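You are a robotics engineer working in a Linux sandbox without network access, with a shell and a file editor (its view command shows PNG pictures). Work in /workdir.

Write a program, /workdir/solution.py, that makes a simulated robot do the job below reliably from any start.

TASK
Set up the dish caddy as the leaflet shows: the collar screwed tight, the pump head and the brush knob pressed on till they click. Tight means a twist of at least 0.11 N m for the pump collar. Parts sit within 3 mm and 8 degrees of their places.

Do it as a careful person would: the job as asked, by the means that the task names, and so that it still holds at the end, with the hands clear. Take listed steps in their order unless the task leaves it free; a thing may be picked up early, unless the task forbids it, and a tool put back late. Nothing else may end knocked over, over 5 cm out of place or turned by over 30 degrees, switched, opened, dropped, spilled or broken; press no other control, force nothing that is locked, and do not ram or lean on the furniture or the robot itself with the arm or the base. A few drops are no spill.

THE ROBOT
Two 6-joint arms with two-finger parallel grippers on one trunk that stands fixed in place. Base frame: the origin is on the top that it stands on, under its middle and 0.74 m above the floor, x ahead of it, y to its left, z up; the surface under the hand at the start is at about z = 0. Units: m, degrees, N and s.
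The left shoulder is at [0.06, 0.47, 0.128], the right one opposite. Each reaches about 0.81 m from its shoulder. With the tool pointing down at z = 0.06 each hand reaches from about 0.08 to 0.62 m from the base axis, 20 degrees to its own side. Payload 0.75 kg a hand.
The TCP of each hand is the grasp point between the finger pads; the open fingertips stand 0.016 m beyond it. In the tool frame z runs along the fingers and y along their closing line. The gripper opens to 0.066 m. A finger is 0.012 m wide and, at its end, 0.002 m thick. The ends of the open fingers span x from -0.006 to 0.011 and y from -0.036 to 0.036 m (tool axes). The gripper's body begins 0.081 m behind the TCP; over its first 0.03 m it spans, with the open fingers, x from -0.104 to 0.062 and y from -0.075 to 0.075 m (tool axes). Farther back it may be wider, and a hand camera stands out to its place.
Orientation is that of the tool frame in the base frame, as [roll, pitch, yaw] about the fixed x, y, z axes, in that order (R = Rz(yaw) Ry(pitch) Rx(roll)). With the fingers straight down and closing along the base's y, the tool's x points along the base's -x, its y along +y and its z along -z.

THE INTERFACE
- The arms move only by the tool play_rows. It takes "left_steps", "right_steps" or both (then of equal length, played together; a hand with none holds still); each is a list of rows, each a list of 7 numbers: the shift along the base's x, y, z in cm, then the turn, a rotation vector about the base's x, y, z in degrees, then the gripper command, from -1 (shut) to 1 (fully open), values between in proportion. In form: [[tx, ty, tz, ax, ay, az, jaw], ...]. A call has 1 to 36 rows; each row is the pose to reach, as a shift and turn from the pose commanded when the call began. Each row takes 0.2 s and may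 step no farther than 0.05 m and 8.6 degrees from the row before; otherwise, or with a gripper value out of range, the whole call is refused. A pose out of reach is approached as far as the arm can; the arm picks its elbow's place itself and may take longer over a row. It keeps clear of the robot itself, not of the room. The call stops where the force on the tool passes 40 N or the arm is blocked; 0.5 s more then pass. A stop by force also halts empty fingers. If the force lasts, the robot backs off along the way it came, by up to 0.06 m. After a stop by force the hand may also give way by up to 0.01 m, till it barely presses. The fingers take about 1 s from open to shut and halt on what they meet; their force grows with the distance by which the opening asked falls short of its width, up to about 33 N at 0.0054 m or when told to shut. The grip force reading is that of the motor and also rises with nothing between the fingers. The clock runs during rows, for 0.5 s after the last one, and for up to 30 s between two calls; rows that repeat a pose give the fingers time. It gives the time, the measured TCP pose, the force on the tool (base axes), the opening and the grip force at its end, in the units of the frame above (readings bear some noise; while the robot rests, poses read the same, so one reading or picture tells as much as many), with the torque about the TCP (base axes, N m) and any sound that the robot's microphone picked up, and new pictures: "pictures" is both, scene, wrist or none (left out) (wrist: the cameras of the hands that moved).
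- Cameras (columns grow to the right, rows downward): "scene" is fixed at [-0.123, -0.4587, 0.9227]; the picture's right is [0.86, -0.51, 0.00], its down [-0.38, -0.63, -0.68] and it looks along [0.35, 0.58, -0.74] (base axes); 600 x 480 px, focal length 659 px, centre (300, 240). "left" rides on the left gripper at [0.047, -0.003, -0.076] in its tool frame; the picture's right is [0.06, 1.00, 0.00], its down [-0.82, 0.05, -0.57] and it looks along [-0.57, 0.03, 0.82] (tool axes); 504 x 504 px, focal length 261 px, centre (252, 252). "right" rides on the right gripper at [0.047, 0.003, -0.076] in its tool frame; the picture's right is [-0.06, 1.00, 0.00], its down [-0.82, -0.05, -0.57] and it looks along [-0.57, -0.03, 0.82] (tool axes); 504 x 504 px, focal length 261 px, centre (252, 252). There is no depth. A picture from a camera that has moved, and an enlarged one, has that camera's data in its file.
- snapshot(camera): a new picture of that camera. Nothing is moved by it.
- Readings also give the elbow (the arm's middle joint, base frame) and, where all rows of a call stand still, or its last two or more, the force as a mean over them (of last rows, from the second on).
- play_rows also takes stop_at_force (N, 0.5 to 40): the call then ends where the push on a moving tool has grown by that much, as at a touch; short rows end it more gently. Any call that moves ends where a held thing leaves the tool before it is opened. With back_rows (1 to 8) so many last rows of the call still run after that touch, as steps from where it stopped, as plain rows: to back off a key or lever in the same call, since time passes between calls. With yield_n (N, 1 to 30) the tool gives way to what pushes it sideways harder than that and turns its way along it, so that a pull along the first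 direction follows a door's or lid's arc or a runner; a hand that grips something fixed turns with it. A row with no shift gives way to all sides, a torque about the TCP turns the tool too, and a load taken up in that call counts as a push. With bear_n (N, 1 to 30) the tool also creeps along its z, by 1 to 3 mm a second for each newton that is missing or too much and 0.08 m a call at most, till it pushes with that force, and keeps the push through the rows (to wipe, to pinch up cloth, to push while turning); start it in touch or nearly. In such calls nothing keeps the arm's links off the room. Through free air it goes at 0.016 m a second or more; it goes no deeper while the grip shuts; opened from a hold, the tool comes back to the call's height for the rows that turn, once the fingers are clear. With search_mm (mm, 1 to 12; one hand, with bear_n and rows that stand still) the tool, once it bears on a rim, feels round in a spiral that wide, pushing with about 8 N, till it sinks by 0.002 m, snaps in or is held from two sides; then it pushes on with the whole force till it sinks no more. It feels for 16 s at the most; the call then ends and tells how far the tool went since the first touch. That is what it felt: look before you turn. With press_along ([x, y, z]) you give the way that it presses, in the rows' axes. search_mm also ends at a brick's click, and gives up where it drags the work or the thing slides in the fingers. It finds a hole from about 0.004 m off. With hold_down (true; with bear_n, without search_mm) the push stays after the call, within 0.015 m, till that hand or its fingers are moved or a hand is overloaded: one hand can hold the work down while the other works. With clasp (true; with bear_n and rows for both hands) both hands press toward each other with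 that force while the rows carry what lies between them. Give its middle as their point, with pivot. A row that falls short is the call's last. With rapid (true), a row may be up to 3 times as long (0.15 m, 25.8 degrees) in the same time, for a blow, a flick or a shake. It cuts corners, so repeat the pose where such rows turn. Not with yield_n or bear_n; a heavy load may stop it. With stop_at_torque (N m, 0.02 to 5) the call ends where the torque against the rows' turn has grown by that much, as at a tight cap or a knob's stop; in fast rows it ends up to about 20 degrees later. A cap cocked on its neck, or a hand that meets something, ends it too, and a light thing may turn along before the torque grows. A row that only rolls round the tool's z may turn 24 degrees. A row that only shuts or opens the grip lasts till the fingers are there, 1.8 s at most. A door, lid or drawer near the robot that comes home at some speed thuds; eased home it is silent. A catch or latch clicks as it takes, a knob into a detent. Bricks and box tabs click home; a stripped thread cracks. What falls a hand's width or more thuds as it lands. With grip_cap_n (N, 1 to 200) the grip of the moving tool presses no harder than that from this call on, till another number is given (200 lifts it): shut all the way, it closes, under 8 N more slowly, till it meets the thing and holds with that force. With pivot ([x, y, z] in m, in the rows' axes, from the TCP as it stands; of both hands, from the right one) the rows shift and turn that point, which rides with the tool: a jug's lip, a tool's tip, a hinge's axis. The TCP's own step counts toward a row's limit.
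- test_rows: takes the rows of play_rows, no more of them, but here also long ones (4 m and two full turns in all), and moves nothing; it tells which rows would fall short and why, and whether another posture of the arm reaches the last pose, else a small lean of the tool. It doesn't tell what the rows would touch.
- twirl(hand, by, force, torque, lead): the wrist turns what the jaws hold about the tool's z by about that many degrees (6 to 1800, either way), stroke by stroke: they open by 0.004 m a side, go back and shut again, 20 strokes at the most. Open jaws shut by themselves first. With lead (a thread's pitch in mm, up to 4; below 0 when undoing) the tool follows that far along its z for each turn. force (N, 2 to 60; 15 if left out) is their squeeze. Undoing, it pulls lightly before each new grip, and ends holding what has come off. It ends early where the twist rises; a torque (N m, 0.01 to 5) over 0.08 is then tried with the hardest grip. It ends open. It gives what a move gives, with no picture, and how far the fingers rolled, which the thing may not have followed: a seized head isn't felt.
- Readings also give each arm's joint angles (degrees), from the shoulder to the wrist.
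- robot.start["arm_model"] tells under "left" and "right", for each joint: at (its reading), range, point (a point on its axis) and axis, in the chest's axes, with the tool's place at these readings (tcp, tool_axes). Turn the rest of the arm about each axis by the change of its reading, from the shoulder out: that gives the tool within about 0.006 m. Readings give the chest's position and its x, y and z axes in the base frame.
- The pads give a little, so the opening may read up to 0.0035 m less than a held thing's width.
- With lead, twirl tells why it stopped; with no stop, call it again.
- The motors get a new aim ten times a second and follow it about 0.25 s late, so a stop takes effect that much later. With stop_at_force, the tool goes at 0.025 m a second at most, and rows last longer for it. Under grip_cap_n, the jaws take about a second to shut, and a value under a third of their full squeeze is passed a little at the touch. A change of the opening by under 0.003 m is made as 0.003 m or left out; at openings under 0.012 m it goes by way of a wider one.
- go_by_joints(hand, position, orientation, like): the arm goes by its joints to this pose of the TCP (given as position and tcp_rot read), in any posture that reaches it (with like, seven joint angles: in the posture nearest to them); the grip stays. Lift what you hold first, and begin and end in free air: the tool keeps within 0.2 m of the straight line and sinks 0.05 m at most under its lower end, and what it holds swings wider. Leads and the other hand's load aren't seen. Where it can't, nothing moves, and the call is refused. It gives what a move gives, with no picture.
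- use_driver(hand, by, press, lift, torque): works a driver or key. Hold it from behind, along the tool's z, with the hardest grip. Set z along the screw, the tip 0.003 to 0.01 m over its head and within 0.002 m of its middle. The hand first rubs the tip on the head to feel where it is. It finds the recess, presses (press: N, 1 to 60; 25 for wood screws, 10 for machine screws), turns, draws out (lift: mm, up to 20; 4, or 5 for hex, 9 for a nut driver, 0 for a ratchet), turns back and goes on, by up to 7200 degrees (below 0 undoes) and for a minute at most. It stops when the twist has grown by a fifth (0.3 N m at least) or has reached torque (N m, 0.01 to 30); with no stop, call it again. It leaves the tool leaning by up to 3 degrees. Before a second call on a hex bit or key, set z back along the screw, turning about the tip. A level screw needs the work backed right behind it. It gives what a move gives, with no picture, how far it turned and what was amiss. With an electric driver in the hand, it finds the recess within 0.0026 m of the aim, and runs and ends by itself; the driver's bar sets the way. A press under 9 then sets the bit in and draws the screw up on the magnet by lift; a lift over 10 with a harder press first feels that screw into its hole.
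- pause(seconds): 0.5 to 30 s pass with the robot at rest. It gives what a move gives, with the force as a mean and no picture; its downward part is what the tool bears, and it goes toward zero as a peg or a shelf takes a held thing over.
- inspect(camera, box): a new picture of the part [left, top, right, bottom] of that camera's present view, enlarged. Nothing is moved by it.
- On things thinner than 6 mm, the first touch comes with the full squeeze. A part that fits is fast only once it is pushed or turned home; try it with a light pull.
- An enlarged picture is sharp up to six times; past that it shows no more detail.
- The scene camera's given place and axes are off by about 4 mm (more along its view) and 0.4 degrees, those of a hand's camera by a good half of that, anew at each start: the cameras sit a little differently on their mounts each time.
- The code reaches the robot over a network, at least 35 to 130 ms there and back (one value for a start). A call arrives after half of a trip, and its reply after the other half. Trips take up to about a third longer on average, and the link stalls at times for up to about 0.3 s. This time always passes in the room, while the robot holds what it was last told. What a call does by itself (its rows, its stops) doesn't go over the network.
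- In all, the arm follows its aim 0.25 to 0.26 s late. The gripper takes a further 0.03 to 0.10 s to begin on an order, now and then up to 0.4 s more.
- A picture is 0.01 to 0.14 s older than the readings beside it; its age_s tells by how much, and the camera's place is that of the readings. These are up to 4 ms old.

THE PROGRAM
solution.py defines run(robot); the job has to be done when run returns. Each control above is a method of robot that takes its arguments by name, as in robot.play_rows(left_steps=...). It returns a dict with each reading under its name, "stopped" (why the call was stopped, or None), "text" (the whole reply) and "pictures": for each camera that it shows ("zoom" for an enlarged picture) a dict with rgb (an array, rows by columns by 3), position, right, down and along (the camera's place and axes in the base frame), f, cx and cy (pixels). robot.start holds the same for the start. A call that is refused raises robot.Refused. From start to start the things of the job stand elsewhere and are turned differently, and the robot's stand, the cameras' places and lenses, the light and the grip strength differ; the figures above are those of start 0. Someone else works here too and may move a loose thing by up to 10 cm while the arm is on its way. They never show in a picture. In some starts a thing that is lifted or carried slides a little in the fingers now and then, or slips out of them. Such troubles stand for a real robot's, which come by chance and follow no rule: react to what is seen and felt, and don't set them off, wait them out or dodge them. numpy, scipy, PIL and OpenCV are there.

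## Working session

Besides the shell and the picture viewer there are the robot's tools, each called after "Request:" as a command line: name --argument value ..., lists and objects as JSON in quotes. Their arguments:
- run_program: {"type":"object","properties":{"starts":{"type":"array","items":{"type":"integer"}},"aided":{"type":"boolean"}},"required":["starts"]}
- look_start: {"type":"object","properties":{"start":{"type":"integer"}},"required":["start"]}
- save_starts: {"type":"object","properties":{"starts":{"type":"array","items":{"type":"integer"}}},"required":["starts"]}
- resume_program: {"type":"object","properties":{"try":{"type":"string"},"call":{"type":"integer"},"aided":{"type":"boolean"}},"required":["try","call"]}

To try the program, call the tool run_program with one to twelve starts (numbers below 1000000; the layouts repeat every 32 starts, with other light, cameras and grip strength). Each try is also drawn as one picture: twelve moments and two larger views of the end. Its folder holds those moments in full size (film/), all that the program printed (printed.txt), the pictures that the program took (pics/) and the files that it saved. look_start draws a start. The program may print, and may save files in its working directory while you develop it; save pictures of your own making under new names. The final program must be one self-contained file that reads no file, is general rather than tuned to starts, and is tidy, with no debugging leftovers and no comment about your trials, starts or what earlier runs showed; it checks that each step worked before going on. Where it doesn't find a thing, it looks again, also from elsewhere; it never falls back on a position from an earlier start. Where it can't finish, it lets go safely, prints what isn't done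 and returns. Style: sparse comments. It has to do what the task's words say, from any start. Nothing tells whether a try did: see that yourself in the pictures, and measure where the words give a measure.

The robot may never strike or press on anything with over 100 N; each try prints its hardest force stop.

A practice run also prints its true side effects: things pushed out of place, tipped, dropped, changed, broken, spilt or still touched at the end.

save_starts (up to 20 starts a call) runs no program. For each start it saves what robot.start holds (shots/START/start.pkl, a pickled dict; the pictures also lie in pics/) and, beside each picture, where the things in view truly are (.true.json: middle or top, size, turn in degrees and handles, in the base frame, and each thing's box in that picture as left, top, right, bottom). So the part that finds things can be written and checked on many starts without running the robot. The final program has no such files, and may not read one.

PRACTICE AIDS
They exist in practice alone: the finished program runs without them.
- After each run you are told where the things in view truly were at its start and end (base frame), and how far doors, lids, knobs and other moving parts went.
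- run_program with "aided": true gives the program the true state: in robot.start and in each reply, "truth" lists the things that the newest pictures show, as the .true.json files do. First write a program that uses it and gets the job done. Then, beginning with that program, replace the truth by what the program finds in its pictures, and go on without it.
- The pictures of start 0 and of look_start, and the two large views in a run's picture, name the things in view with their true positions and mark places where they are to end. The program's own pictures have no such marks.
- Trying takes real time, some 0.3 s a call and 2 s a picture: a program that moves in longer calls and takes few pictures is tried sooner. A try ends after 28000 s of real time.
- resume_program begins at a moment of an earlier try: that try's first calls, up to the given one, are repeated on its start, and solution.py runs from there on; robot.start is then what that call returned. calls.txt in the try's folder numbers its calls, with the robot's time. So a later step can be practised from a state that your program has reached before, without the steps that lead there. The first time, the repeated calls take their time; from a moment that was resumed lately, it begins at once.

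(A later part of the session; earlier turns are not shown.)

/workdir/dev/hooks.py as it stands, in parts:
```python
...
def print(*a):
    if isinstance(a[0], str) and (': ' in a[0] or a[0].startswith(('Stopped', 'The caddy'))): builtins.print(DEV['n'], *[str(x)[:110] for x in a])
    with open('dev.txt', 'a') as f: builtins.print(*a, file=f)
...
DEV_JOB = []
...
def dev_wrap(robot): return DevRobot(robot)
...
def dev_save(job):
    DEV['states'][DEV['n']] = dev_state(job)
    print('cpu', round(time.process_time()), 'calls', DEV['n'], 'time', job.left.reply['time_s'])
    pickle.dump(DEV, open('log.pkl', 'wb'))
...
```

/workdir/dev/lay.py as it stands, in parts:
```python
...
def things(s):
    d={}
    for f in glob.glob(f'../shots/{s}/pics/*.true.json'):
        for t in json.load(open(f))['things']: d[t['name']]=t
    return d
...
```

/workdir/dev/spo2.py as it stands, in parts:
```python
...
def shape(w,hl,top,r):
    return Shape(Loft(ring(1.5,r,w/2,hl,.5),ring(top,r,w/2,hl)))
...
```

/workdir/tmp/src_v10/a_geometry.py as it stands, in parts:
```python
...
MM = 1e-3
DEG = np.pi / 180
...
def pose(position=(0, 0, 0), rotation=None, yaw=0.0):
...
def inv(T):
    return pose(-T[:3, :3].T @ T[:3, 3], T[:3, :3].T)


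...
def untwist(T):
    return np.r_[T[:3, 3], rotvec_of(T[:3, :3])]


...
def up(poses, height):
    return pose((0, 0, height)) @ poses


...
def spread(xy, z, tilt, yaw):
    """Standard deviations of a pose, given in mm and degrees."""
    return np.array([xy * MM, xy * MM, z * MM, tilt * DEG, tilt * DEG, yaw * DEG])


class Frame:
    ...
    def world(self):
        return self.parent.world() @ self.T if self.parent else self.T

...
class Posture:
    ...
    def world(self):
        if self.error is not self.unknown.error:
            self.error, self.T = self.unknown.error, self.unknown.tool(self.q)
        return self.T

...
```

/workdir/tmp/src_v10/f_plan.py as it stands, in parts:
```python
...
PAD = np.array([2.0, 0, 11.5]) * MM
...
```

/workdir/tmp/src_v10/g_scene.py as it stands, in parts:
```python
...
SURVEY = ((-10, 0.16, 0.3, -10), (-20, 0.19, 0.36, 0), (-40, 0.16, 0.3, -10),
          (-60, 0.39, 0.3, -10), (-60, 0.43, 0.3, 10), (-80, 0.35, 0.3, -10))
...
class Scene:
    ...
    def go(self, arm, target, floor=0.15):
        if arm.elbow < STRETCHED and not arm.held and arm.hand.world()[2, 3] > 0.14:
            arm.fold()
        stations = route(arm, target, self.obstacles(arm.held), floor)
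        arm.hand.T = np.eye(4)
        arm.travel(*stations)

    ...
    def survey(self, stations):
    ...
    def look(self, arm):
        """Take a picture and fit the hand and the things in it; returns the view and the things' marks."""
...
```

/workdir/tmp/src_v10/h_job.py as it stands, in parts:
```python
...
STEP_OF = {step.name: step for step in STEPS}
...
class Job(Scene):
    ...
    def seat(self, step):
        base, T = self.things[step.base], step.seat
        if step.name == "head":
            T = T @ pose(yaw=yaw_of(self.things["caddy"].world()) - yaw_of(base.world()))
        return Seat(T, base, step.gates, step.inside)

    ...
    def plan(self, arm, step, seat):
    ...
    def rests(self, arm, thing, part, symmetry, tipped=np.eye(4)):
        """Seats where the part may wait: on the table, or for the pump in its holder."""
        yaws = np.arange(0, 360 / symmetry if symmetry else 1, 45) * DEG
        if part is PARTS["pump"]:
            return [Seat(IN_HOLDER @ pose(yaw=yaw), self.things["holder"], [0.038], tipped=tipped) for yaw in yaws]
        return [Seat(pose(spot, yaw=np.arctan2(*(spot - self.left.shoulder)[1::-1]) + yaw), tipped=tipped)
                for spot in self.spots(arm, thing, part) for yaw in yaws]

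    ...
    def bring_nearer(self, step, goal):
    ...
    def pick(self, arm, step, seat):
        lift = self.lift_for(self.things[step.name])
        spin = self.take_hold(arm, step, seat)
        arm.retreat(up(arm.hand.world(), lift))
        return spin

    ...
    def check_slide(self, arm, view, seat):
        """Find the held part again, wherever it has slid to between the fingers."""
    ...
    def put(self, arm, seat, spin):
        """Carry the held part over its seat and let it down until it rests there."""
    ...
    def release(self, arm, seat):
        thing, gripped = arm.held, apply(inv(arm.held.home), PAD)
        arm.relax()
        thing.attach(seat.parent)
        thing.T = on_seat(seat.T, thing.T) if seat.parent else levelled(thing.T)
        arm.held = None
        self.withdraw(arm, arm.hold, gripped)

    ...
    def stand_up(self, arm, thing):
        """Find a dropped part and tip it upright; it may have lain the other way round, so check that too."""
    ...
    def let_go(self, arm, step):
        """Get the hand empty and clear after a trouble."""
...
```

```bash
cd /workdir && cat src/d_parts.py; cat build.py; ls dev
```

```text
from c_vision import *  #dev


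# ------------------------------------------------------------------- parts

def well(at, floor, top, *section):
    return Loft(ring(floor, *section, edge=0), ring(top, *section), ring(top + 5, *section, edge=0),
                at=(at, 0), hole=True)


def sponge_shape(width):
    section = 0.12 * width, width / 2, 33
    return Shape(Loft(ring(1.5, *section, 0.5), ring(72.4 - 0.1 * width, *section)))


SHAPES = {
    "caddy": Shape(Loft(ring(0, 11, 97.7, 46.8, 0), ring(34, 10.4, 97.7, 46.8), sides=0),
                   well(-64, 6, 34, 4.5, 25.5, 25.5), well(4, 20, 34, 27.5), well(68, 6, 34, 3.4, 19.5, 38.5),
                   step=3),
    "bottle": Shape(Loft(ring(1.5, 4.8, 24.8, 24.8, 0.5), ring(86.7, 4.8, 24.8, 24.8)),
                    Loft(ring(86.7, 12.3, edge=0.3), ring(102.8, 12.3)), well(0, 20, 102.8, 8.3), step=3),
    "holder": Shape(Loft(ring(0, 22, edge=0.5), ring(45.9, 22)), well(0, 8, 45.9, 4.5)),
    "pump": Shape(Loft(ring(0, 2.9, edge=0), ring(64, 2.9, edge=0), ring(70.5, 7.7, edge=0.5), ring(91, 7.7, edge=0)),
                  Loft(ring(91, 12.3, edge=0), ring(92.2, 12.3)),
                  Loft(ring(92.2, 6, edge=0), ring(110.3, 6, edge=0.5)),
                  Loft(ring(110.3, 4, edge=0), ring(120, 4, edge=0.5))),
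    "collar": Shape(Loft(ring(0, 16.1, edge=0.7), ring(15.7, 16.1)), well(0, -1, 15.7, 6.2)),
    "head": Shape(Loft(ring(0, 10.5, edge=0.5), ring(17.5, 10.4)),
                  Loft(ring(13.2, 1, 4, 13.5, 0.3), ring(15.8, 1, 4, 13.5), at=(0, -21.6)), step=1.5),
    "cup": Shape(Loft(ring(1.5, 27, edge=0.5), ring(25.8, 27)), well(0, 3, 25.8, 23.6)),
    "brush": Shape(Loft(ring(0, 20, edge=0), ring(23.5, 20, edge=0), sides=0),
                   Loft(ring(23.5, 22), ring(34.4, 22), ring(36.5, 20.2, edge=0)),
                   Loft(ring(36.5, 6, edge=0.5), ring(45.3, 6, edge=0.5))),
    "knob": Shape(Loft(ring(1.5, 16.8, edge=0.7), ring(18.2, 16.8, edge=0), ring(25.7, 14.2))),
    "basket": Shape(Loft(ring(1.5, 3, 18.9, 37.9, 0.5), ring(45.9, 3, 18.9, 37.9)), well(0, 3, 45.9, 1, 16.9, 35.9)),
    "sponge": sponge_shape(27.6),
}


def bored(name, radius, depth):
    bore = Loft(ring(-5, radius, edge=0), ring(0, radius, edge=1.5), ring(depth, radius, edge=0), hole=True)
    return Shape(*SHAPES[name].lofts, bore, step=1.5)


UNDERSIDES = {
    **SHAPES, "collar": bored("collar", 13, 13), "knob": bored("knob", 6, 11),
    "brush": Shape(Loft(ring(0, 21, edge=0.3), ring(23.5, 20, edge=0), sides=0.5), *SHAPES["brush"].lofts[1:]),
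    "basket": Shape(SHAPES["basket"].lofts[0], well(0, 8, 45.9, 1, 16.9, 35.9)),
}


class Part:
    """What a part looks like from above.

    face is the height of its top outline in mm, tint its red-green and green-blue
    chroma, shade its log brightness against the table with the spread of that, and
    symmetry how many times it repeats in a full turn (0 for a round one).
    """

    def __init__(self, name, face, tint, shade, symmetry):
        self.name, self.shape, self.face = name, SHAPES[name], face * MM
        self.tint, self.shade, self.symmetry = np.array(tint), shade, symmetry
        self.better, self.poses = None, [self]

    def fall(self, tilt, spin, point, width, face, symmetry=1, tint=None):
        """Add the pose that this one tips into about its y axis, once spun about z.

        Gripped at that point, across that width, the part can be tipped back.
        """
        fallen = copy.copy(self)
        rotation = turn((0, tilt * DEG, 0)) @ turn((0, 0, spin * DEG)) @ self.shape.rest[:3, :3]
        fallen.shape = Tumbled(UNDERSIDES[self.name], rotation, np.array(point) * MM)
        fallen.face, fallen.symmetry, fallen.better = face * MM, symmetry, self
        fallen.middle, fallen.width = apply(fallen.shape.rest, np.array(point) * MM)[2] / MM, width
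        fallen.tint = np.array(tint or self.tint)
        self.poses.append(fallen)
        return fallen

    def likeness(self, colours):
        size = np.linalg.norm(self.tint)
        along = self.tint / size
        off = colours[..., :2] - self.tint
        chi = ((off @ along / (0.014 + 0.25 * size)) ** 2 + (off @ (-along[1], along[0]) / (0.016 + 0.1 * size)) ** 2
               + ((colours[..., 2] - self.shade[0]) / self.shade[1]) ** 2)
        return (1 + chi / 4) ** -2


PARTS = {part.name: part for part in (
    Part("caddy", 34, (-0.055, -0.027), (-0.1, 0.6), 1),
    Part("bottle", 86.7, (0.21, 0.11), (-0.5, 0.5), 4),
    Part("holder", 45.9, (0.085, 0.115), (-0.12, 0.4), 0),
    Part("pump", 92.2, (-0.001, -0.006), (0.2, 0.3), 0),
    Part("collar", 15.7, (-0.002, -0.016), (-0.95, 0.4), 0),
    Part("head", 17, (-0.003, -0.016), (0.3, 0.3), 1),
    Part("cup", 25.8, (-0.003, -0.007), (0.05, 0.5), 0),
    Part("brush", 34.4, (0.067, 0.119), (0.0, 0.35), 0),
    Part("knob", 24, (-0.2, 0.107), (-0.22, 0.4), 0),
    Part("basket", 45.9, (-0.004, -0.013), (-0.15, 0.6), 2),
    Part("sponge", 69.6, (0.183, 0.2), (-0.18, 0.35), 2),
)}

PARTS["bottle"].fall(90, 0, (0, 0, 50), 50, 48)
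PARTS["pump"].poses.clear()  # it stands only in its holder
PARTS["pump"].fall(84, 0, (0, 0, 101), 12, 10)
PARTS["collar"].fall(90, 0, (0, 0, 8), 32.5, 18).fall(90, 0, (0, 0, 8), 32.5, 15.7, 0)
PARTS["cup"].fall(90, 0, (0, 0, 13), 54, 30).fall(90, 0, (0, 0, 13), 54, 24.3, 0)
PARTS["brush"].fall(89, 0, (0, 0, 29), 44, 25, tint=(0.028, 0.08)).fall(58, 0, (0, 0, 29), 44, 30)
PARTS["knob"].fall(90, 0, (0, 0, 11), 34, 19).fall(90, 0, (0, 0, 11), 34, 24.2, 0)
PARTS["basket"].fall(90, 90, (0, 0, 30), 38, 75).fall(90, 90, (15, 0, 23), 46, 37.8)
PARTS["basket"].poses[1].fall(90, 0, (0, 0, 30), 38, 44.4, 2)

IN_HOLDER = pose((0, 0, 8 * MM))


class Thing(Frame):
    """A part at its place; home is the pose that a seat or a hand holds it in."""

    def __init__(self, part, T, parent=None):
        super().__init__(T, parent)
        self.name, self.part, self.shape = part.name, part, part.shape
        self.home, self.dropped = T if parent else None, False

    def attach(self, parent):
        super().attach(parent)
        self.home, self.dropped, self.shape = None, False, self.part.shape

    def fall(self):
        self.attach(None)
        self.T, self.dropped = levelled(self.T), True

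    def grip(self, T, pad):
        self.T = self.home = T
        self.pivot = inv(T) @ pose(pad)

    def squeeze(self, width):
        if self.name == "sponge":
            self.shape = sponge_shape(max(width / MM - 0.4, 7))
import sys,glob,re
dev='final' not in sys.argv
out=''
for f in sorted(glob.glob('/workdir/src/*.py')):
    for l in open(f):
        if l.rstrip().endswith('#dev'):
            if dev and not re.match(r'from \w+ import \*',l): out+=l
        else: out+=l
if dev:
    out+='\n\n'+open('/workdir/dev/hooks.py').read()
    for f in sys.argv[1:]:
        if ':' in f:
            import pickle,base64
            run,n=f.split(':');L=pickle.load(open(f'/workdir/runs/{run}/log.pkl','rb'))
            out+='\nRESUME = %r\n'%base64.b64encode(pickle.dumps((L['calls'][0][2],L['states'][int(n)],int(n))))
        else: out+='\n\n'+open(f).read()
    out+='''

_run = run
def run(robot):
    try: _run(robot)
    except Exception:
        builtins.print('CRASH'); print(traceback.format_exc()[-700:]); pickle.dump(DEV, open('log.pkl', 'wb'))
'''
open('/workdir/solution.py','w').write(re.sub(r'\n{4,}','\n\n\n',out))
bloom.py
cov.py
crop.py
dims.py
dims2.py
draw.py
droptest.py
dropv.py
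ed.py
final.py
head0.py
held.py
hooks.py
jump.py
kin0.py
kreg.py
lay.py
lay20.py
ld.py
leaf.py
lg.sh
m1.py
mont.py
moved.py
park1.py
rd.py
replay.py
shift.py
sits.py
slips.py
spo.py
spo2.py
state.py
study.py
sv.py
sv2.py
sv3.py
t1.py
t10.py
t11.py
t12.py
t2.py
t3.py
t30.py
t31.py
t32.py
t33.py
t34.py
t35.py
t36.py
t37.py
t38.py
t39.py
t4.py
t40.py
t41.py
t42.py
t43.py
t5.py
t6.py
t7.py
t8.py
t9.py
variants.py
vis0.py
x.py
x_col.py
x_fin.py
x_sys.py
x_trunk.py
x_wig.py
```

```bash
cd /workdir && python3 build.py && python3 -c "import solution" && echo ok; cat dev/hooks.py; cat src/f_plan.py
```

```text
ok
import pickle, time, traceback
np.set_printoptions(precision=1, suppress=True, linewidth=200)
import builtins
def print(*a):
    if isinstance(a[0], str) and (': ' in a[0] or a[0].startswith(('Stopped', 'The caddy'))): builtins.print(DEV['n'], *[str(x)[:110] for x in a])
    with open('dev.txt', 'a') as f: builtins.print(*a, file=f)
DEV = dict(calls=[], looks=[], n=0, states={})
DEV_JOB = []
TRUE_NAME = {'stoneware caddy':'caddy','amber soap bottle':'bottle','soap pump':'pump','drip cup':'cup','pot brush':'brush','sponge basket':'basket','dry orange sponge':'sponge','pump collar':'collar','pump head':'head','brush knob':'knob','wooden pump holder':'holder'}
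def dev_strip(r):
    r = dict(r)
    r['pictures'] = {k: {a: b for a, b in p.items() if a != 'rgb'} for k, p in r.get('pictures', {}).items()}
    return r
class DevRobot:
    def __init__(s, robot):
        s.r, s.start, s.Refused = robot, robot.start, robot.Refused
        DEV['calls'].append(('start', {}, dev_strip(robot.start)))
    def __getattr__(s, name):
        def call(**kw):
            if DEV_JOB: DEV['states'][DEV['n']] = dev_state(DEV_JOB[0])
            DEV['n'] += 1
            r = getattr(s.r, name)(**kw)
            DEV['calls'].append((name, kw, dev_strip(r)))
            if r.get('stopped'): print(DEV['n'], 'STOPPED', r['stopped'][:200])
            for k in r:
                if 'sound' in k or 'heard' in k: print(DEV['n'], 'SOUND', k, r[k])
            return r
        return call
def dev_wrap(robot): return DevRobot(robot)
def dev_note(*a): print(DEV['n'], *[round(x, 1) if isinstance(x, float) else x for x in a if x is not None])
def dev_sound(arm): return None
def dev_truth(reply):
    out = {}
    for t in reply.get('truth', []):
        if t['name'] in TRUE_NAME: out[TRUE_NAME[t['name']]] = t
    return out
def dev_look(job, arm, view, marks):
    tr = dev_truth(arm.reply)
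    DEV['looks'].append(dict(n=DEV['n'], side=arm.side, cam=view.camera.world(), mount=arm.mount, hand=arm.hand.world(), res=arm.hand.T, width=arm.width, held=arm.held and arm.held.name, things={n: t.world() for n, t in job.things.items()}, parts={n: pose_no(t.part) for n, t in job.things.items()}, marks={t.name: m for t, m in marks.items()}, truth=tr, q=arm.q, error=arm.error))
    o = ''
    if arm.held and arm.held.name in tr and 'caddy' in tr and job.things['caddy'] in marks and arm.held.name != 'head':
        h, c = arm.held, job.things['caddy']
        est = apply(h.world(), np.array([0, 0, tr[h.name]['size'][2] / 2])) - c.world()[:3, 3]
        o = f"held err {(est - tr[h.name]['centre'] + (*tr['caddy']['centre'][:2], 0)) / MM} tilt {tilt_of(h.world()) / DEG:.1f}/{tr[h.name]['tilt']}"
    print(DEV['n'], 'look', ' '.join(f'{t.name}:{m:.2f}' for t, m in marks.items()), untwist(arm.hand.T) / spread(1, 1, 1, 1), o)
def dev_survey(job):
    tr = dev_truth(job.robot.start)
    print('error', job.left.error / np.r_[[DEG] * 6, spread(1, 1, 1, 1), spread(1, 1, 1, 1)], 'cpu', round(time.process_time()))
    print('leaflets', [f.T[:2, 3] / MM for f in job.leaflets])
    print(' '.join(f"{n}{(t.world()[:2, 3] - tr[n]['centre'][:2]) / MM}" for n, t in job.things.items() if n in tr))
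def dev_save(job):
    DEV['states'][DEV['n']] = dev_state(job)
    print('cpu', round(time.process_time()), 'calls', DEV['n'], 'time', job.left.reply['time_s'])
    pickle.dump(DEV, open('log.pkl', 'wb'))
def dev_finish(job, arm, step):
    pass

def dev_state(job):
    def pn(t): return None if t.parent is None else getattr(t.parent, 'name', 'hand')
    arms = [dict(error=a.error, sag=a.sag, aim=a.aim, opening=a.opening, mount=a.mount, res=a.hand.T, held=a.held and a.held.name) for a in job.arms]
    return dict(arms=arms, things={n: (t.T, pn(t)) for n, t in job.things.items()}, parts={n: pose_no(t.part) for n, t in job.things.items()}, homes={n: t.home for n, t in job.things.items()}, extra=dict(done=list(job.done), turned=job.turned, mishaps=list(job.mishaps)), fix=[f.T for f in job.body + job.leaflets])
def dev_restore(robot):
    import base64
    start, st, n = pickle.loads(base64.b64decode(RESUME))
    robot = dev_wrap(robot); now = robot.start; robot.start = {**start, **now}; DEV['n'] = n
    job = Job(robot); DEV_JOB.append(job)
    job.things = {n: Thing(pose_by_no(n, st.get('parts', {}).get(n, 0)), T) for n, (T, p) in st['things'].items()}
    for n, (T, p) in st['things'].items(): job.things[n].parent = job.things.get(p)
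    for k, v in st['extra'].items(): setattr(job, k, v)
    job.leaflets = [leaflet_fixture(T[0, 3] - .0965, T[1, 3]) for T in st['fix'][3:]]
    for n, h in st.get('homes', {}).items(): job.things[n].home = h
    for a, d in zip(job.arms, st['arms']):
        a.error, a.sag, a.aim, a.opening, a.mount, a.hand.T = (d[k] for k in ('error', 'sag', 'aim', 'opening', 'mount', 'res'))
        a.held = job.things.get(d['held']); a.hold = STEP_OF.get(d['held']); a.read(robot.start)
        if a.held: a.held.grip(a.held.T, PAD)
    return job
def brief(r, names):
    tr = dev_truth(r)
    return ' '.join(f"{n}:{np.array(tr[n]['centre']) * 1e3},{tr[n]['yaw']:.0f},t{tr[n]['tilt']}" for n in names if n in tr)

def pose_no(part): return 0 if not part.better else part.poses.index(part) + (part.name == 'pump')
def pose_by_no(n, k): return PARTS[n].poses[k - (n == 'pump')] if k else PARTS[n]

def dev_misfit(arm, step):
    tr = dev_truth(arm.reply); n = step.name
    if n not in tr or 'caddy' not in tr: return ''
    if n == 'head': return f"true {abs(wrap((tr[n]['yaw'] - tr['caddy']['yaw']) * DEG)) / (8 * DEG) * 100:.0f}"
    if n not in ('brush', 'knob', 'sponge'): return ''
    at = apply(pose(tr['caddy']['centre'], yaw=tr['caddy']['yaw'] * DEG), np.array([.068 if n == 'sponge' else .004, 0, 0]))
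    return f"true {np.hypot(*(at - tr[n]['centre'])[:2]) / (3 * MM) * 100:.0f}"
from e_detect import *  #dev
from b_arm import *  #dev


# ---------------------------------------------------------------- planning

BODY = np.array([[[-32, -75, -105], [30, 75, -72]], [[-112, -22, -135], [-60, 22, -85]],
                 [[-60, -22, -135], [-30, 22, -98]], [[30, -12, -95], [62, 12, -70]],
                 [[-32, -32, -240], [32, 32, -100]]]) * MM
# z, least x, greatest x and thickness
FINGER = np.array([[-72, -22, 24, 26], [-45, -28, 28, 26], [-15, -16, 17, 15.5], [16.5, -3, 9.5, 2.2]]) * MM
PAD = np.array([2.0, 0, 11.5]) * MM
STRIP, CLUTTER = (-0.1, 0.6), 0.105  # beside this strip of y stand other jobs' things, up to that height


def box_distance(*beyond):
    beyond = np.stack(beyond)
    return np.linalg.norm(np.maximum(beyond, 0), axis=0) + np.minimum(beyond.max(axis=0), 0)


def gripper_distance(points, opening):
    x, y, z = points[..., 0], np.abs(points[..., 1]), points[..., 2]
    body = [box_distance(np.maximum(a[0] - x, x - b[0]), y - b[1], np.maximum(a[2] - z, z - b[2])) for a, b in BODY]
    rear, front, thick = (np.interp(z, FINGER[:, 0], FINGER[:, k]) for k in (1, 2, 3))
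    finger = box_distance(np.maximum(rear - x, x - front), np.maximum(opening / 2 - y, y - opening / 2 - thick),
                          np.maximum(FINGER[0, 0] - z, z - FINGER[-1, 0]))
    return np.min(body + [finger], axis=0)


def gripper_corners(opening):
    corners = [corner for box in BODY for corner in itertools.product(*box.T)]
    return np.array(corners + [(x, side * (opening / 2 + thick), z) for z, rear, front, thick in FINGER
                               for x in (rear, front) for side in (1, -1)])


def carry(poses, points):
    return points @ np.swapaxes(poses[:, :3, :3], 1, 2) + poses[:, None, :3, 3]


def clearance(poses, opening, obstacles, held=None, tips=1):
    """The gap around the gripper, and what it holds, at each tool pose; at the fingertips it counts tips times."""

    def worth(points):
        return np.interp(points[..., 2], (-0.06, -0.005), (1, tips))

    corners = gripper_corners(opening)
    if held:
        corners = np.vstack([corners, apply(held.T, held.shape.skin)])
    weights, over_table = worth(corners), np.interp(corners[:, 2], (-0.06, -0.005), (2, 8))
    corners, inverses = carry(poses, corners), np.linalg.inv(poses)
    gap = np.full(len(poses), 1.0)
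    for thing in obstacles:
        T = thing.world()
        if np.linalg.norm(poses[:, :2, 3] - T[:2, 3], axis=1).min() < 0.22 + thing.shape.radius:
            skin = carry(inverses, apply(T, thing.shape.skin))
            gap = np.min([gap, (thing.shape.distance(apply(inv(T), corners)) * weights).min(axis=1),
                          (gripper_distance(skin, opening) * worth(skin)).min(axis=1)], axis=0)
            if held:
                gap = np.minimum(gap, held.shape.distance(apply(inv(held.T), skin)).min(axis=1))
    body = corners[:, :8 * len(BODY)]
    outside = np.maximum(np.minimum(body[..., 1] - STRIP[0], STRIP[1] - body[..., 1]), body[..., 2] - CLUTTER)
    return np.min([gap, (corners[..., 2] * over_table).min(axis=1), outside.min(axis=1).clip(0.004)], axis=0)


def fixture(position, *lofts):
    frame = Frame(pose(position))
    frame.shape = Shape(*lofts, step=5)
    return frame


def robot_fixtures(arms, margin):
    """The robot's own body, grown by a margin in mm."""

    def column(*rings, at=(0, 0)):
        return Loft(*(ring(z, radius + margin) for z, radius in rings), at=at)

    trunk = fixture((0, 0, 0), column((0, 50), (55, 50), (75, 23)),
                    column((60, 88), (115, 85), (160, 68), (250, 53), (400, 28), at=(-90, 0)))
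    base = column((0, 88), (22, 88), *((z, 80) for z in range(25, 186, 20)))
    return [trunk] + [fixture((*arm.shoulder[:2], 0), base) for arm in arms]


def leaflet_fixture(foot, y):
    """A card that stands like a tent, with its near foot at that x."""
    return fixture((foot + 0.0965, y, 0), Loft(*(ring(z, 1, 96.5 - 0.36 * z, 220) for z in range(0, 266, 22))))


def grasp_pose(tip, yaw, lean, pad=PAD):
    """The tool in a part's frame, with the fingertips at that height on its axis."""
    height = tip + FINGER[-1, 0] - pad[2] + 4 * MM * abs(np.sin(lean))
    return pose((0, 0, height), yaw=yaw) @ pose(rotation=turn((0, -lean, 0))) @ DOWN @ pose(-pad)


def lowest(arm, T):
    points = gripper_corners(arm.opening)
    if arm.held:
        points = np.vstack([points, apply(arm.held.T, arm.held.shape.skin)])
    return apply(T, points)[:, 2].min()


def lifted(arm, T, level):
    """Joints for this pose raised to a level, drawn in or leant where the arm is too short."""
    T = up(T, max(level - lowest(arm, T), 0))
    out = unit((T[:3, 3] - arm.shoulder) * (1, 1, 0))
    for inward, lean in sorted(itertools.product(np.arange(0, 0.2, 0.01), np.arange(0, 31, 5) * DEG),
                               key=lambda option: option[0] + 0.15 * option[1]):
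        q = arm.joints(pose(T[:3, 3] - out * inward, turn(np.cross(out, (0, 0, lean))) @ T[:3, :3]))
        if arm.allows(q):
            return q
    return None


def route(arm, target, obstacles, floor):
    """Stations in joint space on the lowest clear way to the target."""
    goal, best = arm.joints(target), (-np.inf, None)
    if not arm.allows(goal):
        raise Trouble("out of reach")
    for level in np.arange(floor, 0.33, 0.02):
        rise, fall = lifted(arm, arm.tool(arm.q), level), lifted(arm, target, level)
        if rise is None or fall is None:
            continue
        shares = np.linspace(0, 1, int(arm.length(rise, fall) / 0.015) + 2)
        poses = np.array([arm.tool(rise + (fall - rise) * share) for share in shares])
        gap = clearance(poses, arm.opening, obstacles, arm.held).min()
        if gap > best[0]:
            best = gap, (rise, fall, goal)
        if gap > 0.02:
            break
    if best[0] < 0.003:
        raise Trouble("no clear way")
    return best[1]


def posture_costs(arm, stages, obstacles):
    """How poor each option is, given as stages of (tool poses, opening) that it passes through."""
    cost = np.zeros(len(stages[0][0]))
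    for poses, opening in stages:
        q = arm.joints(poses)
        room = np.nan_to_num(np.minimum(q - arm.LOW, arm.HIGH - q).min(axis=1))
        fine = (room > 2 * DEG) & np.isfinite(cost)
        gap = np.zeros(len(poses))
        if fine.any():
            gap[fine] = clearance(poses[fine], opening, obstacles, tips=6)
        worst = 3 * np.exp(-room.clip(0) / (8 * DEG)) + 6 * np.exp(-gap.clip(0) / 0.008)
        cost = np.where(gap > 0, np.maximum(cost, worst), np.inf)
    return cost + 0.15 * np.abs(np.nan_to_num(q[:, 5]))
```

Request:
run_program --starts '[333,338]' --aided true

```text
start 333: the program ran to its end; ended at 825 s after 470 calls; force stops 0; side effects: none; picture: runs/045_start333/film.png
truly, at the start (base frame, m): stoneware caddy middle [0.301, 0.098, 0.017], turned 83.0 degrees; amber soap bottle middle [0.027, 0.302, 0.052], turned -110.0 degrees; soap pump middle [0.226, 0.325, 0.068], turned -71.0 degrees; drip cup middle [0.32, 0.28, 0.013], turned -19.0 degrees; pot brush middle [0.058, 0.119, 0.023], turned -112.0 degrees; sponge basket middle [0.1, -0.047, 0.023], turned -8.0 degrees; dry orange sponge middle [0.4, 0.208, 0.036], turned 164.0 degrees; pump collar middle [0.178, 0.181, 0.008], turned -126.0 degrees; pump head middle [0.219, 0.26, 0.009], turned -79.0 degrees; brush knob middle [0.282, -0.049, 0.014], turned -165.0 degrees; bean hopper middle [0.215, -0.165, 0.017], turned -90.0 degrees; burr shaft middle [0.365, -0.18, 0.052], turned -90.0 degrees; knurled grind nut middle [0.3, -0.17, 0.005], turned -90.0 degrees; wooden pump holder middle [0.226, 0.325, 0.023], turned -71.0 degrees; dish caddy leaflet middle [0.543, 0.155, 0.133], turned -88.0 degrees; mill case middle [0.315, -0.29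, 0.037], turned -90.0 degrees
truly, at the end (base frame, m): stoneware caddy middle [0.301, 0.098, 0.017], turned 83.0 degrees; amber soap bottle middle [0.294, 0.033, 0.058], turned -7.0 degrees; soap pump middle [0.294, 0.033, 0.079], turned -85.0 degrees; drip cup middle [0.302, 0.101, 0.033], turned 61.0 degrees; pot brush middle [0.302, 0.101, 0.046], turned -68.0 degrees; sponge basket middle [0.31, 0.165, 0.029], turned 83.0 degrees; dry orange sponge middle [0.31, 0.165, 0.045], turned 83.0 degrees; pump collar middle [0.294, 0.033, 0.106], turned -140.0 degrees; pump head middle [0.306, 0.032, 0.138], turned 84.0 degrees; brush knob middle [0.302, 0.101, 0.073], turned -171.0 degrees; burr ring middle [0.355, -0.415, 0.012], turned -90.0 degrees; shaft bridge middle [0.275, -0.42, 0.008], turned -90.0 degrees; wooden pump holder middle [0.226, 0.325, 0.023], turned -71.0 degrees; mill case middle [0.315, -0.29, 0.037], turned -90.0 degrees; coarse strainer middle [0.25, 0.67, 0.019], turned -90.0 degrees; coffee mill leaflet middle [0.564, -0.29, 0.133], turned -90.0 degrees
470 The caddy is set up.

start 338: the program ran to its end; ended at 687 s after 383 calls; force stops 0; side effects: none; picture: runs/045_start338/film.png
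truly, at the start (base frame, m): stoneware caddy middle [0.404, 0.138, 0.017], turned -111.0 degrees; amber soap bottle middle [0.345, 0.434, 0.052], turned -36.0 degrees; soap pump middle [0.335, 0.331, 0.068], turned -115.0 degrees; drip cup middle [0.256, 0.451, 0.013], turned 108.0 degrees; pot brush middle [0.299, -0.015, 0.023], turned 118.0 degrees; sponge basket middle [0.148, 0.028, 0.023], turned 176.0 degrees; dry orange sponge middle [0.427, -0.015, 0.036], turned 73.0 degrees; pump collar middle [0.106, 0.223, 0.008], turned -112.0 degrees; pump head middle [0.234, 0.17, 0.009], turned -65.0 degrees; brush knob middle [0.274, 0.101, 0.014], turned -30.0 degrees; wooden pump holder middle [0.335, 0.331, 0.023], turned -115.0 degrees; bean hopper middle [0.265, -0.115, 0.017], turned -90.0 degrees; knurled grind nut middle [0.35, -0.12, 0.005], turned -90.0 degrees; burr shaft middle [0.415, -0.13, 0.052], turned -90.0 degrees; mill case middle [0.365, -0.24, 0.037], turned -90.0 degrees; grounds drawer middle [0.245, -0.242, 0.018], turned 0.0 degrees
truly, at the end (base frame, m): stoneware caddy middle [0.405, 0.137, 0.017], turned -111.0 degrees; amber soap bottle middle [0.429, 0.196, 0.058], turned -112.0 degrees; soap pump middle [0.43, 0.196, 0.079], turned -134.0 degrees; drip cup middle [0.405, 0.132, 0.033], turned 25.0 degrees; pot brush middle [0.405, 0.134, 0.046], turned -9.0 degrees; sponge basket middle [0.381, 0.073, 0.029], turned -111.0 degrees; dry orange sponge middle [0.381, 0.074, 0.045], turned 69.0 degrees; pump collar middle [0.429, 0.196, 0.106], turned -79.0 degrees; pump head middle [0.418, 0.201, 0.139], turned -111.0 degrees; brush knob middle [0.405, 0.134, 0.073], turned 94.0 degrees; wooden pump holder middle [0.335,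 0.331, 0.023], turned -115.0 degrees; mill crank middle [0.255, -0.377, 0.019], turned -90.0 degrees; shaft bridge middle [0.325, -0.37, 0.008], turned -90.0 degrees; burr ring middle [0.405, -0.365, 0.012], turned -90.0 degrees; mill case middle [0.365, -0.24, 0.037], turned -90.0 degrees; grounds drawer middle [0.245, -0.242, 0.018], turned 0.0 degrees
383 The caddy is set up.
```

```bash
cd /workdir && for s in 333 338; do echo == $s; sed -n '/plan basket/,/plan sponge/p' runs/045_start$s/dev.txt | cut -c1-170; done; python3 - <<'EOF'
import cv2, numpy as np,glob,os
ns=sorted(int(os.path.basename(f)[:3]) for f in glob.glob('runs/044_start338/pics/*_left.png'))
print(ns)
EOF
```

```text
== 333
402 plan basket [  1.3  90.  270.    6. ]
404 look basket:0.82 [ 0.1 -0.   0.5  0.  -0.1 -0. ] 
409 gripped 37.4 16.1
410 look basket:0.80 [ 0.  0.  0. -0.  0. -0.] 
410 in hand [ 0.   0.2  1.6 -0.1 -0.1 -0.3]
414 look caddy:0.73 cup:0.78 sponge:0.64 knob:0.82 brush:0.89 basket:0.34 [-0.1 -0.   0.3  0.   0.  -0. ] held err [-1.1  0.9  6.1] tilt 1.7/0
414 slide 39 84 [ 0.1 -0.9  5.7 -1.   2.   0.3]
419 look caddy:0.69 cup:0.72 sponge:0.73 knob:0.69 brush:0.91 basket:0.89 [0.1 0.  0.3 0.  0.  0. ] held err [-0.6  0.5  0.3] tilt 0.1/1
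419 offer 32.0 [0.4 0.  0.3]
420 down 27.0 [-0.  -0.2  2.5] [ 1.1 -0.1  4.2]
421 down 24.0 [ 0.3 -0.7  1.5] [-0.5  0.   6.8]
422 down 14.0 [-0.1 -0.8  0.1] [ 0.9 -0.9  6. ]
423 down 4.0 [-0.5 -0.2  0.8] [-0.5 -1.1  4.9]
424 down 0.0 [ 0.2 -0.   0.5] [0.1 0.2 3.7]
425 down -3.0 [ 0.7 -0.3  2.9] [ 0.3 -0.8 13.3]
426 look caddy:0.78 cup:0.64 sponge:0.74 knob:0.32 brush:0.92 basket:0.89 [ 0.2  0.  -0.5  0.1  0.1 -0. ] held err [-0.6  0.4  0.8] tilt 0.4/0
426 slide 88 96 [-0. -0. -0.  0.  0. -0.]
426 rests at -0.1 0.8
428 opened 55.4 aside 0.1
430 look caddy:0.75 cup:0.78 sponge:0.71 knob:0.76 brush:0.88 basket:0.90 [-0.2  0.   0.3  0.1  0.  -0. ] 
430 sits? basket 90 90 0 [ 0.1  0.2  0.1 -0.3 -0.   0. ]
430 misfit basket 0 
430 plan sponge [  0.6 270.   90.   12. ]
== 338
308 plan basket [ 0.7 90.  90.   6. ]
311 look basket:0.75 [-0.   0.1 -0.5 -0.  -0.   0. ] 
316 gripped 37.2 14.8
317 look basket:0.58 [-0. -0. -0.  0.  0.  0.] 
317 in hand [-0.2  0.1 -1.6 -0.6  0.2  0.1]
320 look caddy:0.73 cup:0.70 sponge:0.97 knob:0.72 basket:0.69 brush:0.75 [ 0.  -0.1  0.1  0.1 -0.  -0. ] held err [-0.1  1.  -0.2] tilt 0.6/1
320 slide 74 83 [ 0.   0.  -0.6 -0.1 -0.1  0. ]
322 look caddy:0.65 cup:0.72 knob:0.71 basket:0.79 brush:0.85 [ 0.1  0.   0.4  0.1  0.  -0. ] held err [0.7 1.3 0. ] tilt 0.3/0
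322 offer 32.0 [-0.3  0.6 -1. ]
323 down 27.0 [-0.6  0.3 -0.2] [ 1.9 -2.5  4.2]
324 down 24.0 [ 0.6 -0.2  1.8] [-3.7  3.1  5.3]
325 down 14.0 [-3.7  1.1  3.1] [-3.8  0.3 10.4]
326 down 11.0 [-3.7  0.8  4.8] [-16.   18.7   6.3]
327 look caddy:0.72 cup:0.70 sponge:0.90 knob:0.50 basket:0.36 brush:0.78 [ 0.  -0.   0.1  0.1 -0.  -0. ] held err [-1.2  0.  -1.9] tilt 3.7/12
327 slide 38 86 [ 1.2  0.3 -1.5  0.1 -7.9 -1.6]
327 rests at 15.8 18.2
330 look caddy:0.70 cup:0.65 sponge:0.99 knob:0.82 basket:0.88 brush:0.82 [-0.   0.   0.1  0.1 -0.   0. ] held err [-0.1  0.6 -0.4] tilt 0.2/0
330 offer 32.0 [0.3 0.  0.6]
331 down 27.0 [-0.2  0.1  0.9] [ 2.1 -2.1  3.8]
332 down 24.0 [-0.3  0.2  0.8] [ 2.4 -3.1  4.4]
333 down 14.0 [-0.5  0.3  0. ] [-2.2  3.3  3. ]
334 down 4.0 [-0.3  0.1  1.2] [ 1.8 -4.2  5.1]
335 down 0.0 [-0.   0.4  0.7] [ 2.8 -3.2  4.4]
336 down -3.0 [-0.1  0.4  3.2] [-8.5 10.5  3.7]
337 look caddy:0.71 cup:0.66 sponge:0.97 knob:0.59 basket:0.90 brush:0.78 [ 0.  -0.1 -0.3  0.  -0.   0. ] held err [0.4 0.1 0.4] tilt 0.0/0
337 slide 90 98 [ 0. -0. -0.  0. -0. -0.]
337 rests at 0.2 0.4
339 opened 52.4 aside 0.6
341 look caddy:0.83 cup:0.73 sponge:0.80 knob:0.79 basket:0.88 brush:0.80 [-0.   0.1 -0.1  0.2 -0.   0. ] 
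341 sits? basket 88 88 0 [-0.1  0.2  0.1 -0.1 -0.   0.1]
341 misfit basket 0 
341 plan sponge [  0.9 270.   90.   18. ]
[0, 4, 6, 7, 9, 12, 14, 17, 19, 22, 26, 31, 35, 44, 48, 54, 62, 67, 69, 76, 80, 86, 103, 107, 110, 116, 120, 125, 135, 140, 145, 149, 177, 205, 225, 228, 234, 237, 243, 249, 256, 259, 265, 269, 275, 280, 284, 288, 295, 300, 305, 311, 314, 318, 321, 327, 330, 335, 340, 346, 350, 352, 358, 366, 368, 370, 374, 376, 378, 381, 395, 398, 403, 405, 411, 417, 421, 427, 430, 436, 444, 447, 452, 455, 457, 464, 475, 479, 484, 489, 493, 496, 501, 503, 505, 509, 511, 513, 516, 519, 530, 534, 539, 544, 554, 559, 561, 570, 573, 578, 580, 584, 599, 604, 608, 610, 612, 614]
```

```bash
cd /workdir && cat > tmp/mm.py <<'EOF'
import cv2, numpy as np, sys, glob
run=sys.argv[1]; ns=list(map(int,sys.argv[2:]))
ims=[]
for n in ns:
    im=cv2.imread(glob.glob(f'runs/{run}/pics/{n:03d}_*.png')[0]); im=cv2.resize(im,(400,400),interpolation=cv2.INTER_AREA)
    cv2.putText(im,str(n),(5,30),0,1,(0,0,255),2); ims.append(im)
while len(ims)%4: ims.append(np.zeros_like(ims[0]))
cv2.imwrite('tmp/m.png',np.vstack([np.hstack(ims[i:i+4]) for i in range(0,len(ims),4)]))
EOF
python3 tmp/mm.py 044_start338 350 352 358 366 368 370 374 376
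```

```text
(no output)
```

View /workdir/tmp/m.png

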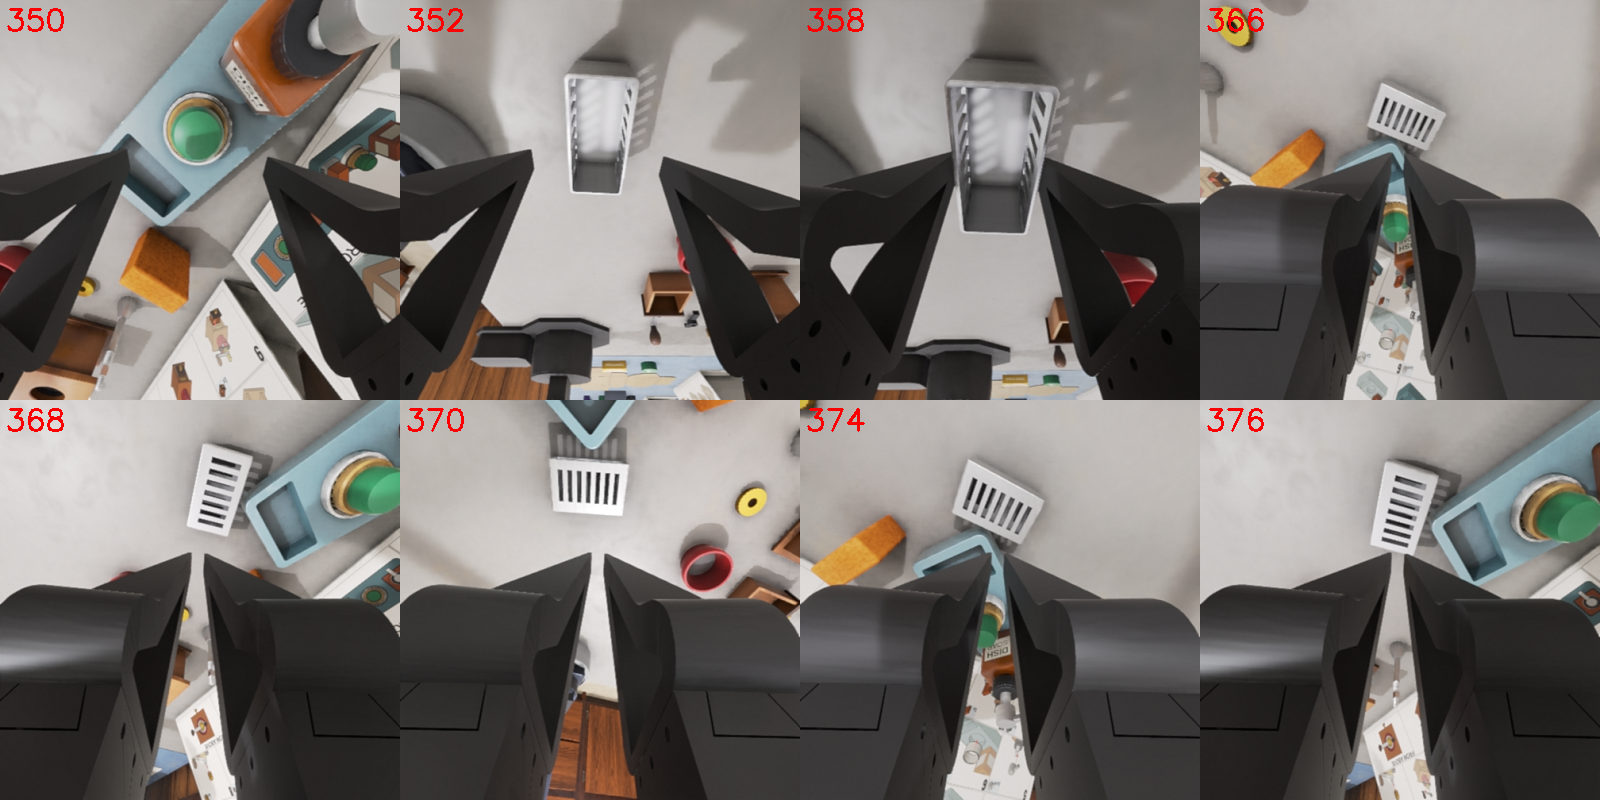

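```bash
cd /workdir && cat dev/x_wig.py; echo ------; cat dev/slips.py; echo -----; cat dev/droptest.py; grep -n "^39[5-9]\|^40[0-3]" runs/045_start333/dev.txt | cut -c1-150
```

```text
def wiggle(job, arm, seat, height, r, n=20):
    a = np.arange(1, n + 1) / 10 * 2 * np.pi
    rad = r * np.sin(np.pi * np.arange(1, n + 1) / n) ** 0.5 if 1 else r
    rad = np.nan_to_num(rad)
    arm.follow([arm.joints(job.over(arm, seat, height, (q * np.cos(b), q * np.sin(b))) @ inv(arm.hand.T)) for q, b in zip(rad, a)])
def run(robot):
    job = dev_restore(robot); arm = job.left; step = STEP_OF[arm.held.name]; seat = job.seat(step); gate = seat.gates[0]
    k = 0
    for r, depth in ((2.0, 3), (3.0, 3), (2.0, 2)):
      for ang in (0, 90, 180, 270, 45):
        nudge = 1.8 * MM * np.array([np.cos(ang * DEG), np.sin(ang * DEG)])
        job.line_up(arm, seat, gate + 0.004, nudge)
        for aim in (gate - .001, gate - .004): arm.follow(arm.line(job.over(arm, seat, aim, nudge), 0.006))
        h = job.height_over(arm, seat); o = f'{h / MM:.1f}'
        if h > gate - .003:
            wiggle(job, arm, seat, h - depth * MM, r * MM); h2 = job.height_over(arm, seat)
            arm.follow(arm.line(job.over(arm, seat, min(h2 - .003, gate - .006)), 0.006))
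            o += f'>{h2 / MM:.1f}>{job.height_over(arm, seat) / MM:.1f}'
        job.check_slide(arm, job.look(arm)[0]); t = dev_truth(arm.reply)
        builtins.print(o, f"t{t[step.name]['tilt']}" if step.name in t else '', end=' | ')
        arm.retreat(up(arm.hand.world(), gate + 0.006 - job.height_over(arm, seat)))
      builtins.print()
    dev_save(job)
------
"""true in-hand motion during carries"""
import sys,pickle,glob,numpy as np
sys.path.insert(0,'/workdir/src');from a_geometry import *
np.set_printoptions(precision=0,suppress=True,linewidth=200)
N=0
for pat in sys.argv[1:]:
  for d in sorted(glob.glob(f'/workdir/runs/{pat}*')):
    try: L=pickle.load(open(d+'/log.pkl','rb'))
    except Exception: continue
    prev=None;o=''
    for lk in L['looks']:
        h=lk['held']
        if not h or h not in lk['truth']:
            if not h: prev=None
            continue
        t=lk['truth'][h];H=lk['hand']
        cur=(h,lk['n'],np.r_[apply(inv(H),np.array(t['centre']))/MM],t['yaw']-yaw_of(H)/DEG,t['tilt'])
        if prev and prev[0]==h:
            dp=cur[2]-prev[2];dy=wrap(cur[3]-prev[3],360);N+=1
            if abs(dp[2])>3 or abs(dy)>5 or abs(cur[4]-prev[4])>5: o+=f' {h}@{cur[1]}{dp}y{dy:.0f}t{prev[4]}>{cur[4]}'
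        prev=cur
    print(d.split('/')[-1],o)
print(N)
-----
NAMES = ['basket', 'brush', 'basket', 'cup', 'brush', 'basket', 'pump']
def spill(job, arm, step, rng):
    thing = job.things[step.name]
    job.pick(arm, step, Seat(levelled(thing.world())))
    spots = job.spots(arm, thing, max(thing.part.poses, key=lambda p: p.shape.radius * (p.name != 'pump')))
    for _ in range(1500):
        spot = spots[rng.integers(len(spots))]
        d = rng.uniform(0, 6.3); a = rng.uniform(70, 125) * DEG
        W = pose(spot, turn((np.cos(d) * a, np.sin(d) * a, 0))) @ pose((0, 0, -thing.shape.height / 2), yaw=rng.uniform(0, 6.3))
        W = up(W, rng.uniform(0.008, 0.04) - apply(W, thing.shape.skin)[:, 2].min())
        T = W @ inv(thing.T)
        if np.isfinite(posture_costs(arm, [(T[None], step.wide), (back(T, .05)[None], step.wide)], job.obstacles(thing))[0]) and clearance(T[None], step.wide, job.obstacles(thing))[0] > .01: break
    else: raise Trouble('nospill')
    job.go(arm, T, 0.06)
    arm.grip(step.wide, grip_cap_n=200); job.lose(arm)
    arm.retreat(up(back(arm.hand.world(), .04), .03))

def true_of(job, name):
    arm = job.left; arm.play([arm.aim], pictures='both')
    t = dev_truth(arm.reply).get(name)
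    return t and f"t{t['tilt']}z{t['centre'][2] / MM:.0f}"

def mend(job, name):
    arm, thing, step = job.left, job.things[name], STEP_OF[name]; o = ''
    for attempt in range(3):
        try:
            job.park(job.right)
            job.stand_up(arm, thing)
            return o, True
        except Trouble as e:
            builtins.print(f' [{DEV["n"]} {str(e)[:40]}]', end='')
        for a in job.arms:
            if not a.parked: job.mishaps.append(a.hand.world()); job.let_go(a, step)
    return o, False

_tip = Job.tip_back
def tip(job, arm, thing):
    builtins.print(f' v{pose_no(thing.part)}', end=''); _tip(job, arm, thing); builtins.print('>', end='')
Job.tip_back = tip
def run(robot):
    robot = dev_wrap(robot); job = Job(robot); DEV_JOB.append(job)
    job.survey(SURVEY); arm = job.left
    rng = np.random.default_rng(int(abs(robot.start['left_position'][0]) * 1e4))
    for name in NAMES:
        step, thing = STEP_OF[name], job.things[name]
        if thing.part.better or thing.dropped: continue
        try:
            if np.hypot(*(thing.world()[:3, 3] - arm.shoulder)[:2]) > 0.58: continue
            spill(job, arm, step, rng)
        except Trouble as e:
            builtins.print(name, e, end=' | '); job.let_go(arm, step); continue
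        builtins.print(name, true_of(job, name), f'c{DEV["n"]}', end='')
        o, ok = mend(job, name)
        builtins.print(o, true_of(job, name), end=' | ')
    dev_save(job)
283:395 look caddy:0.60 cup:0.83 head:0.60 sponge:0.89 knob:0.81 brush:0.86 bottle:0.74 [-0.  -0.1  0.3 -0.2  0.1  0. ] held err [-0.9  1.1  0.4] tilt
284:395 in hand [ 0.4 -0.6 -0.8  0.2 -0.1 -0.1]
285:398 look caddy:0.65 cup:0.82 head:0.59 sponge:0.92 knob:0.81 brush:0.87 bottle:0.78 [ 0.  -0.1  0.3 -0.2  0.2  0. ] held err [-0.5  0.8  0.4] tilt
286:398 offer 0.5 [-0.6  0.2 -0.7]
287:400 opened 65.8 aside 0.2
288:402 look caddy:0.78 cup:0.75 head:0.57 sponge:0.75 knob:0.84 brush:0.77 collar:0.84 pump:0.89 bottle:0.77 [ 0.1  0.1  0.  -0.1 -0.2  0. ] 
289:402 sits? knob 86 85 1 [-0.2  0.4  0.1  0.1  0.  -0. ]
290:402 misfit knob 11 true 37
291:402 plan basket [  1.3  90.  270.    6. ]
```

```bash
cd /workdir && cat > dev/x_carry.py <<'EOF'
CONFIGS = [('basket', 32, 15), ('basket', 32, 33), ('basket', 20, 15), ('cup', 16, 15)] * 2
def run(robot):
    robot = dev_wrap(robot); job = Job(robot); DEV_JOB.append(job)
    job.survey(SURVEY); arm = job.left
    for name, tip, force in CONFIGS:
        step, thing = copy.copy(STEP_OF[name]), job.things[name]
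        step.tip, step.force = tip * MM, force; step.hover = step.part.shape.height - step.tip + .03
        o = f'{name[0]}{tip}/{force}'
        try:
            if thing.dropped or thing.part.better: job.stand_up(arm, thing)
            seats = job.rests(arm, thing, thing.part, thing.part.symmetry)
            job.bring_nearer(step, seats[0])
            seats = job.rests(arm, thing, thing.part, thing.part.symmetry)
            plans = [job.plan(arm, step, s).cost for s in seats]; seat = seats[int(np.argmin(plans))]
            spin = job.pick(arm, step, seat)
            here = seat.world() @ pose((0, 0, .06), yaw=spin) @ inv(thing.T)
            sh = pose(arm.shoulder * (1, 1, 0))
            sign = 1 if (here[1, 3] < .2) else -1
            there = up(sh @ pose(yaw=sign * 30 * DEG) @ inv(sh) @ here, .12)
            for k in range(4):
                job.go(arm, (there, here)[k % 2], .1)
                was = thing.T; job.check_slide(arm, job.look(arm)[0], seat)
                d = untwist(inv(pose(PAD)) @ thing.T @ inv(was) @ pose(PAD)) / spread(1, 1, 1, 1)
                o += f' {d[2]:.0f}' + (f'r{d[4]:.0f}' if abs(d[4]) > 3 else '')
            job.put(arm, seat, spin); job.release(arm, seat)
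        except Trouble as e:
            o += f' [{str(e)[:60]}]'
            job.let_go(arm, step)
        builtins.print(o, end=' | ')
    dev_save(job)
EOF
python3 build.py dev/x_carry.py && python3 -c "import solution" && echo ok
```

```text
ok
```

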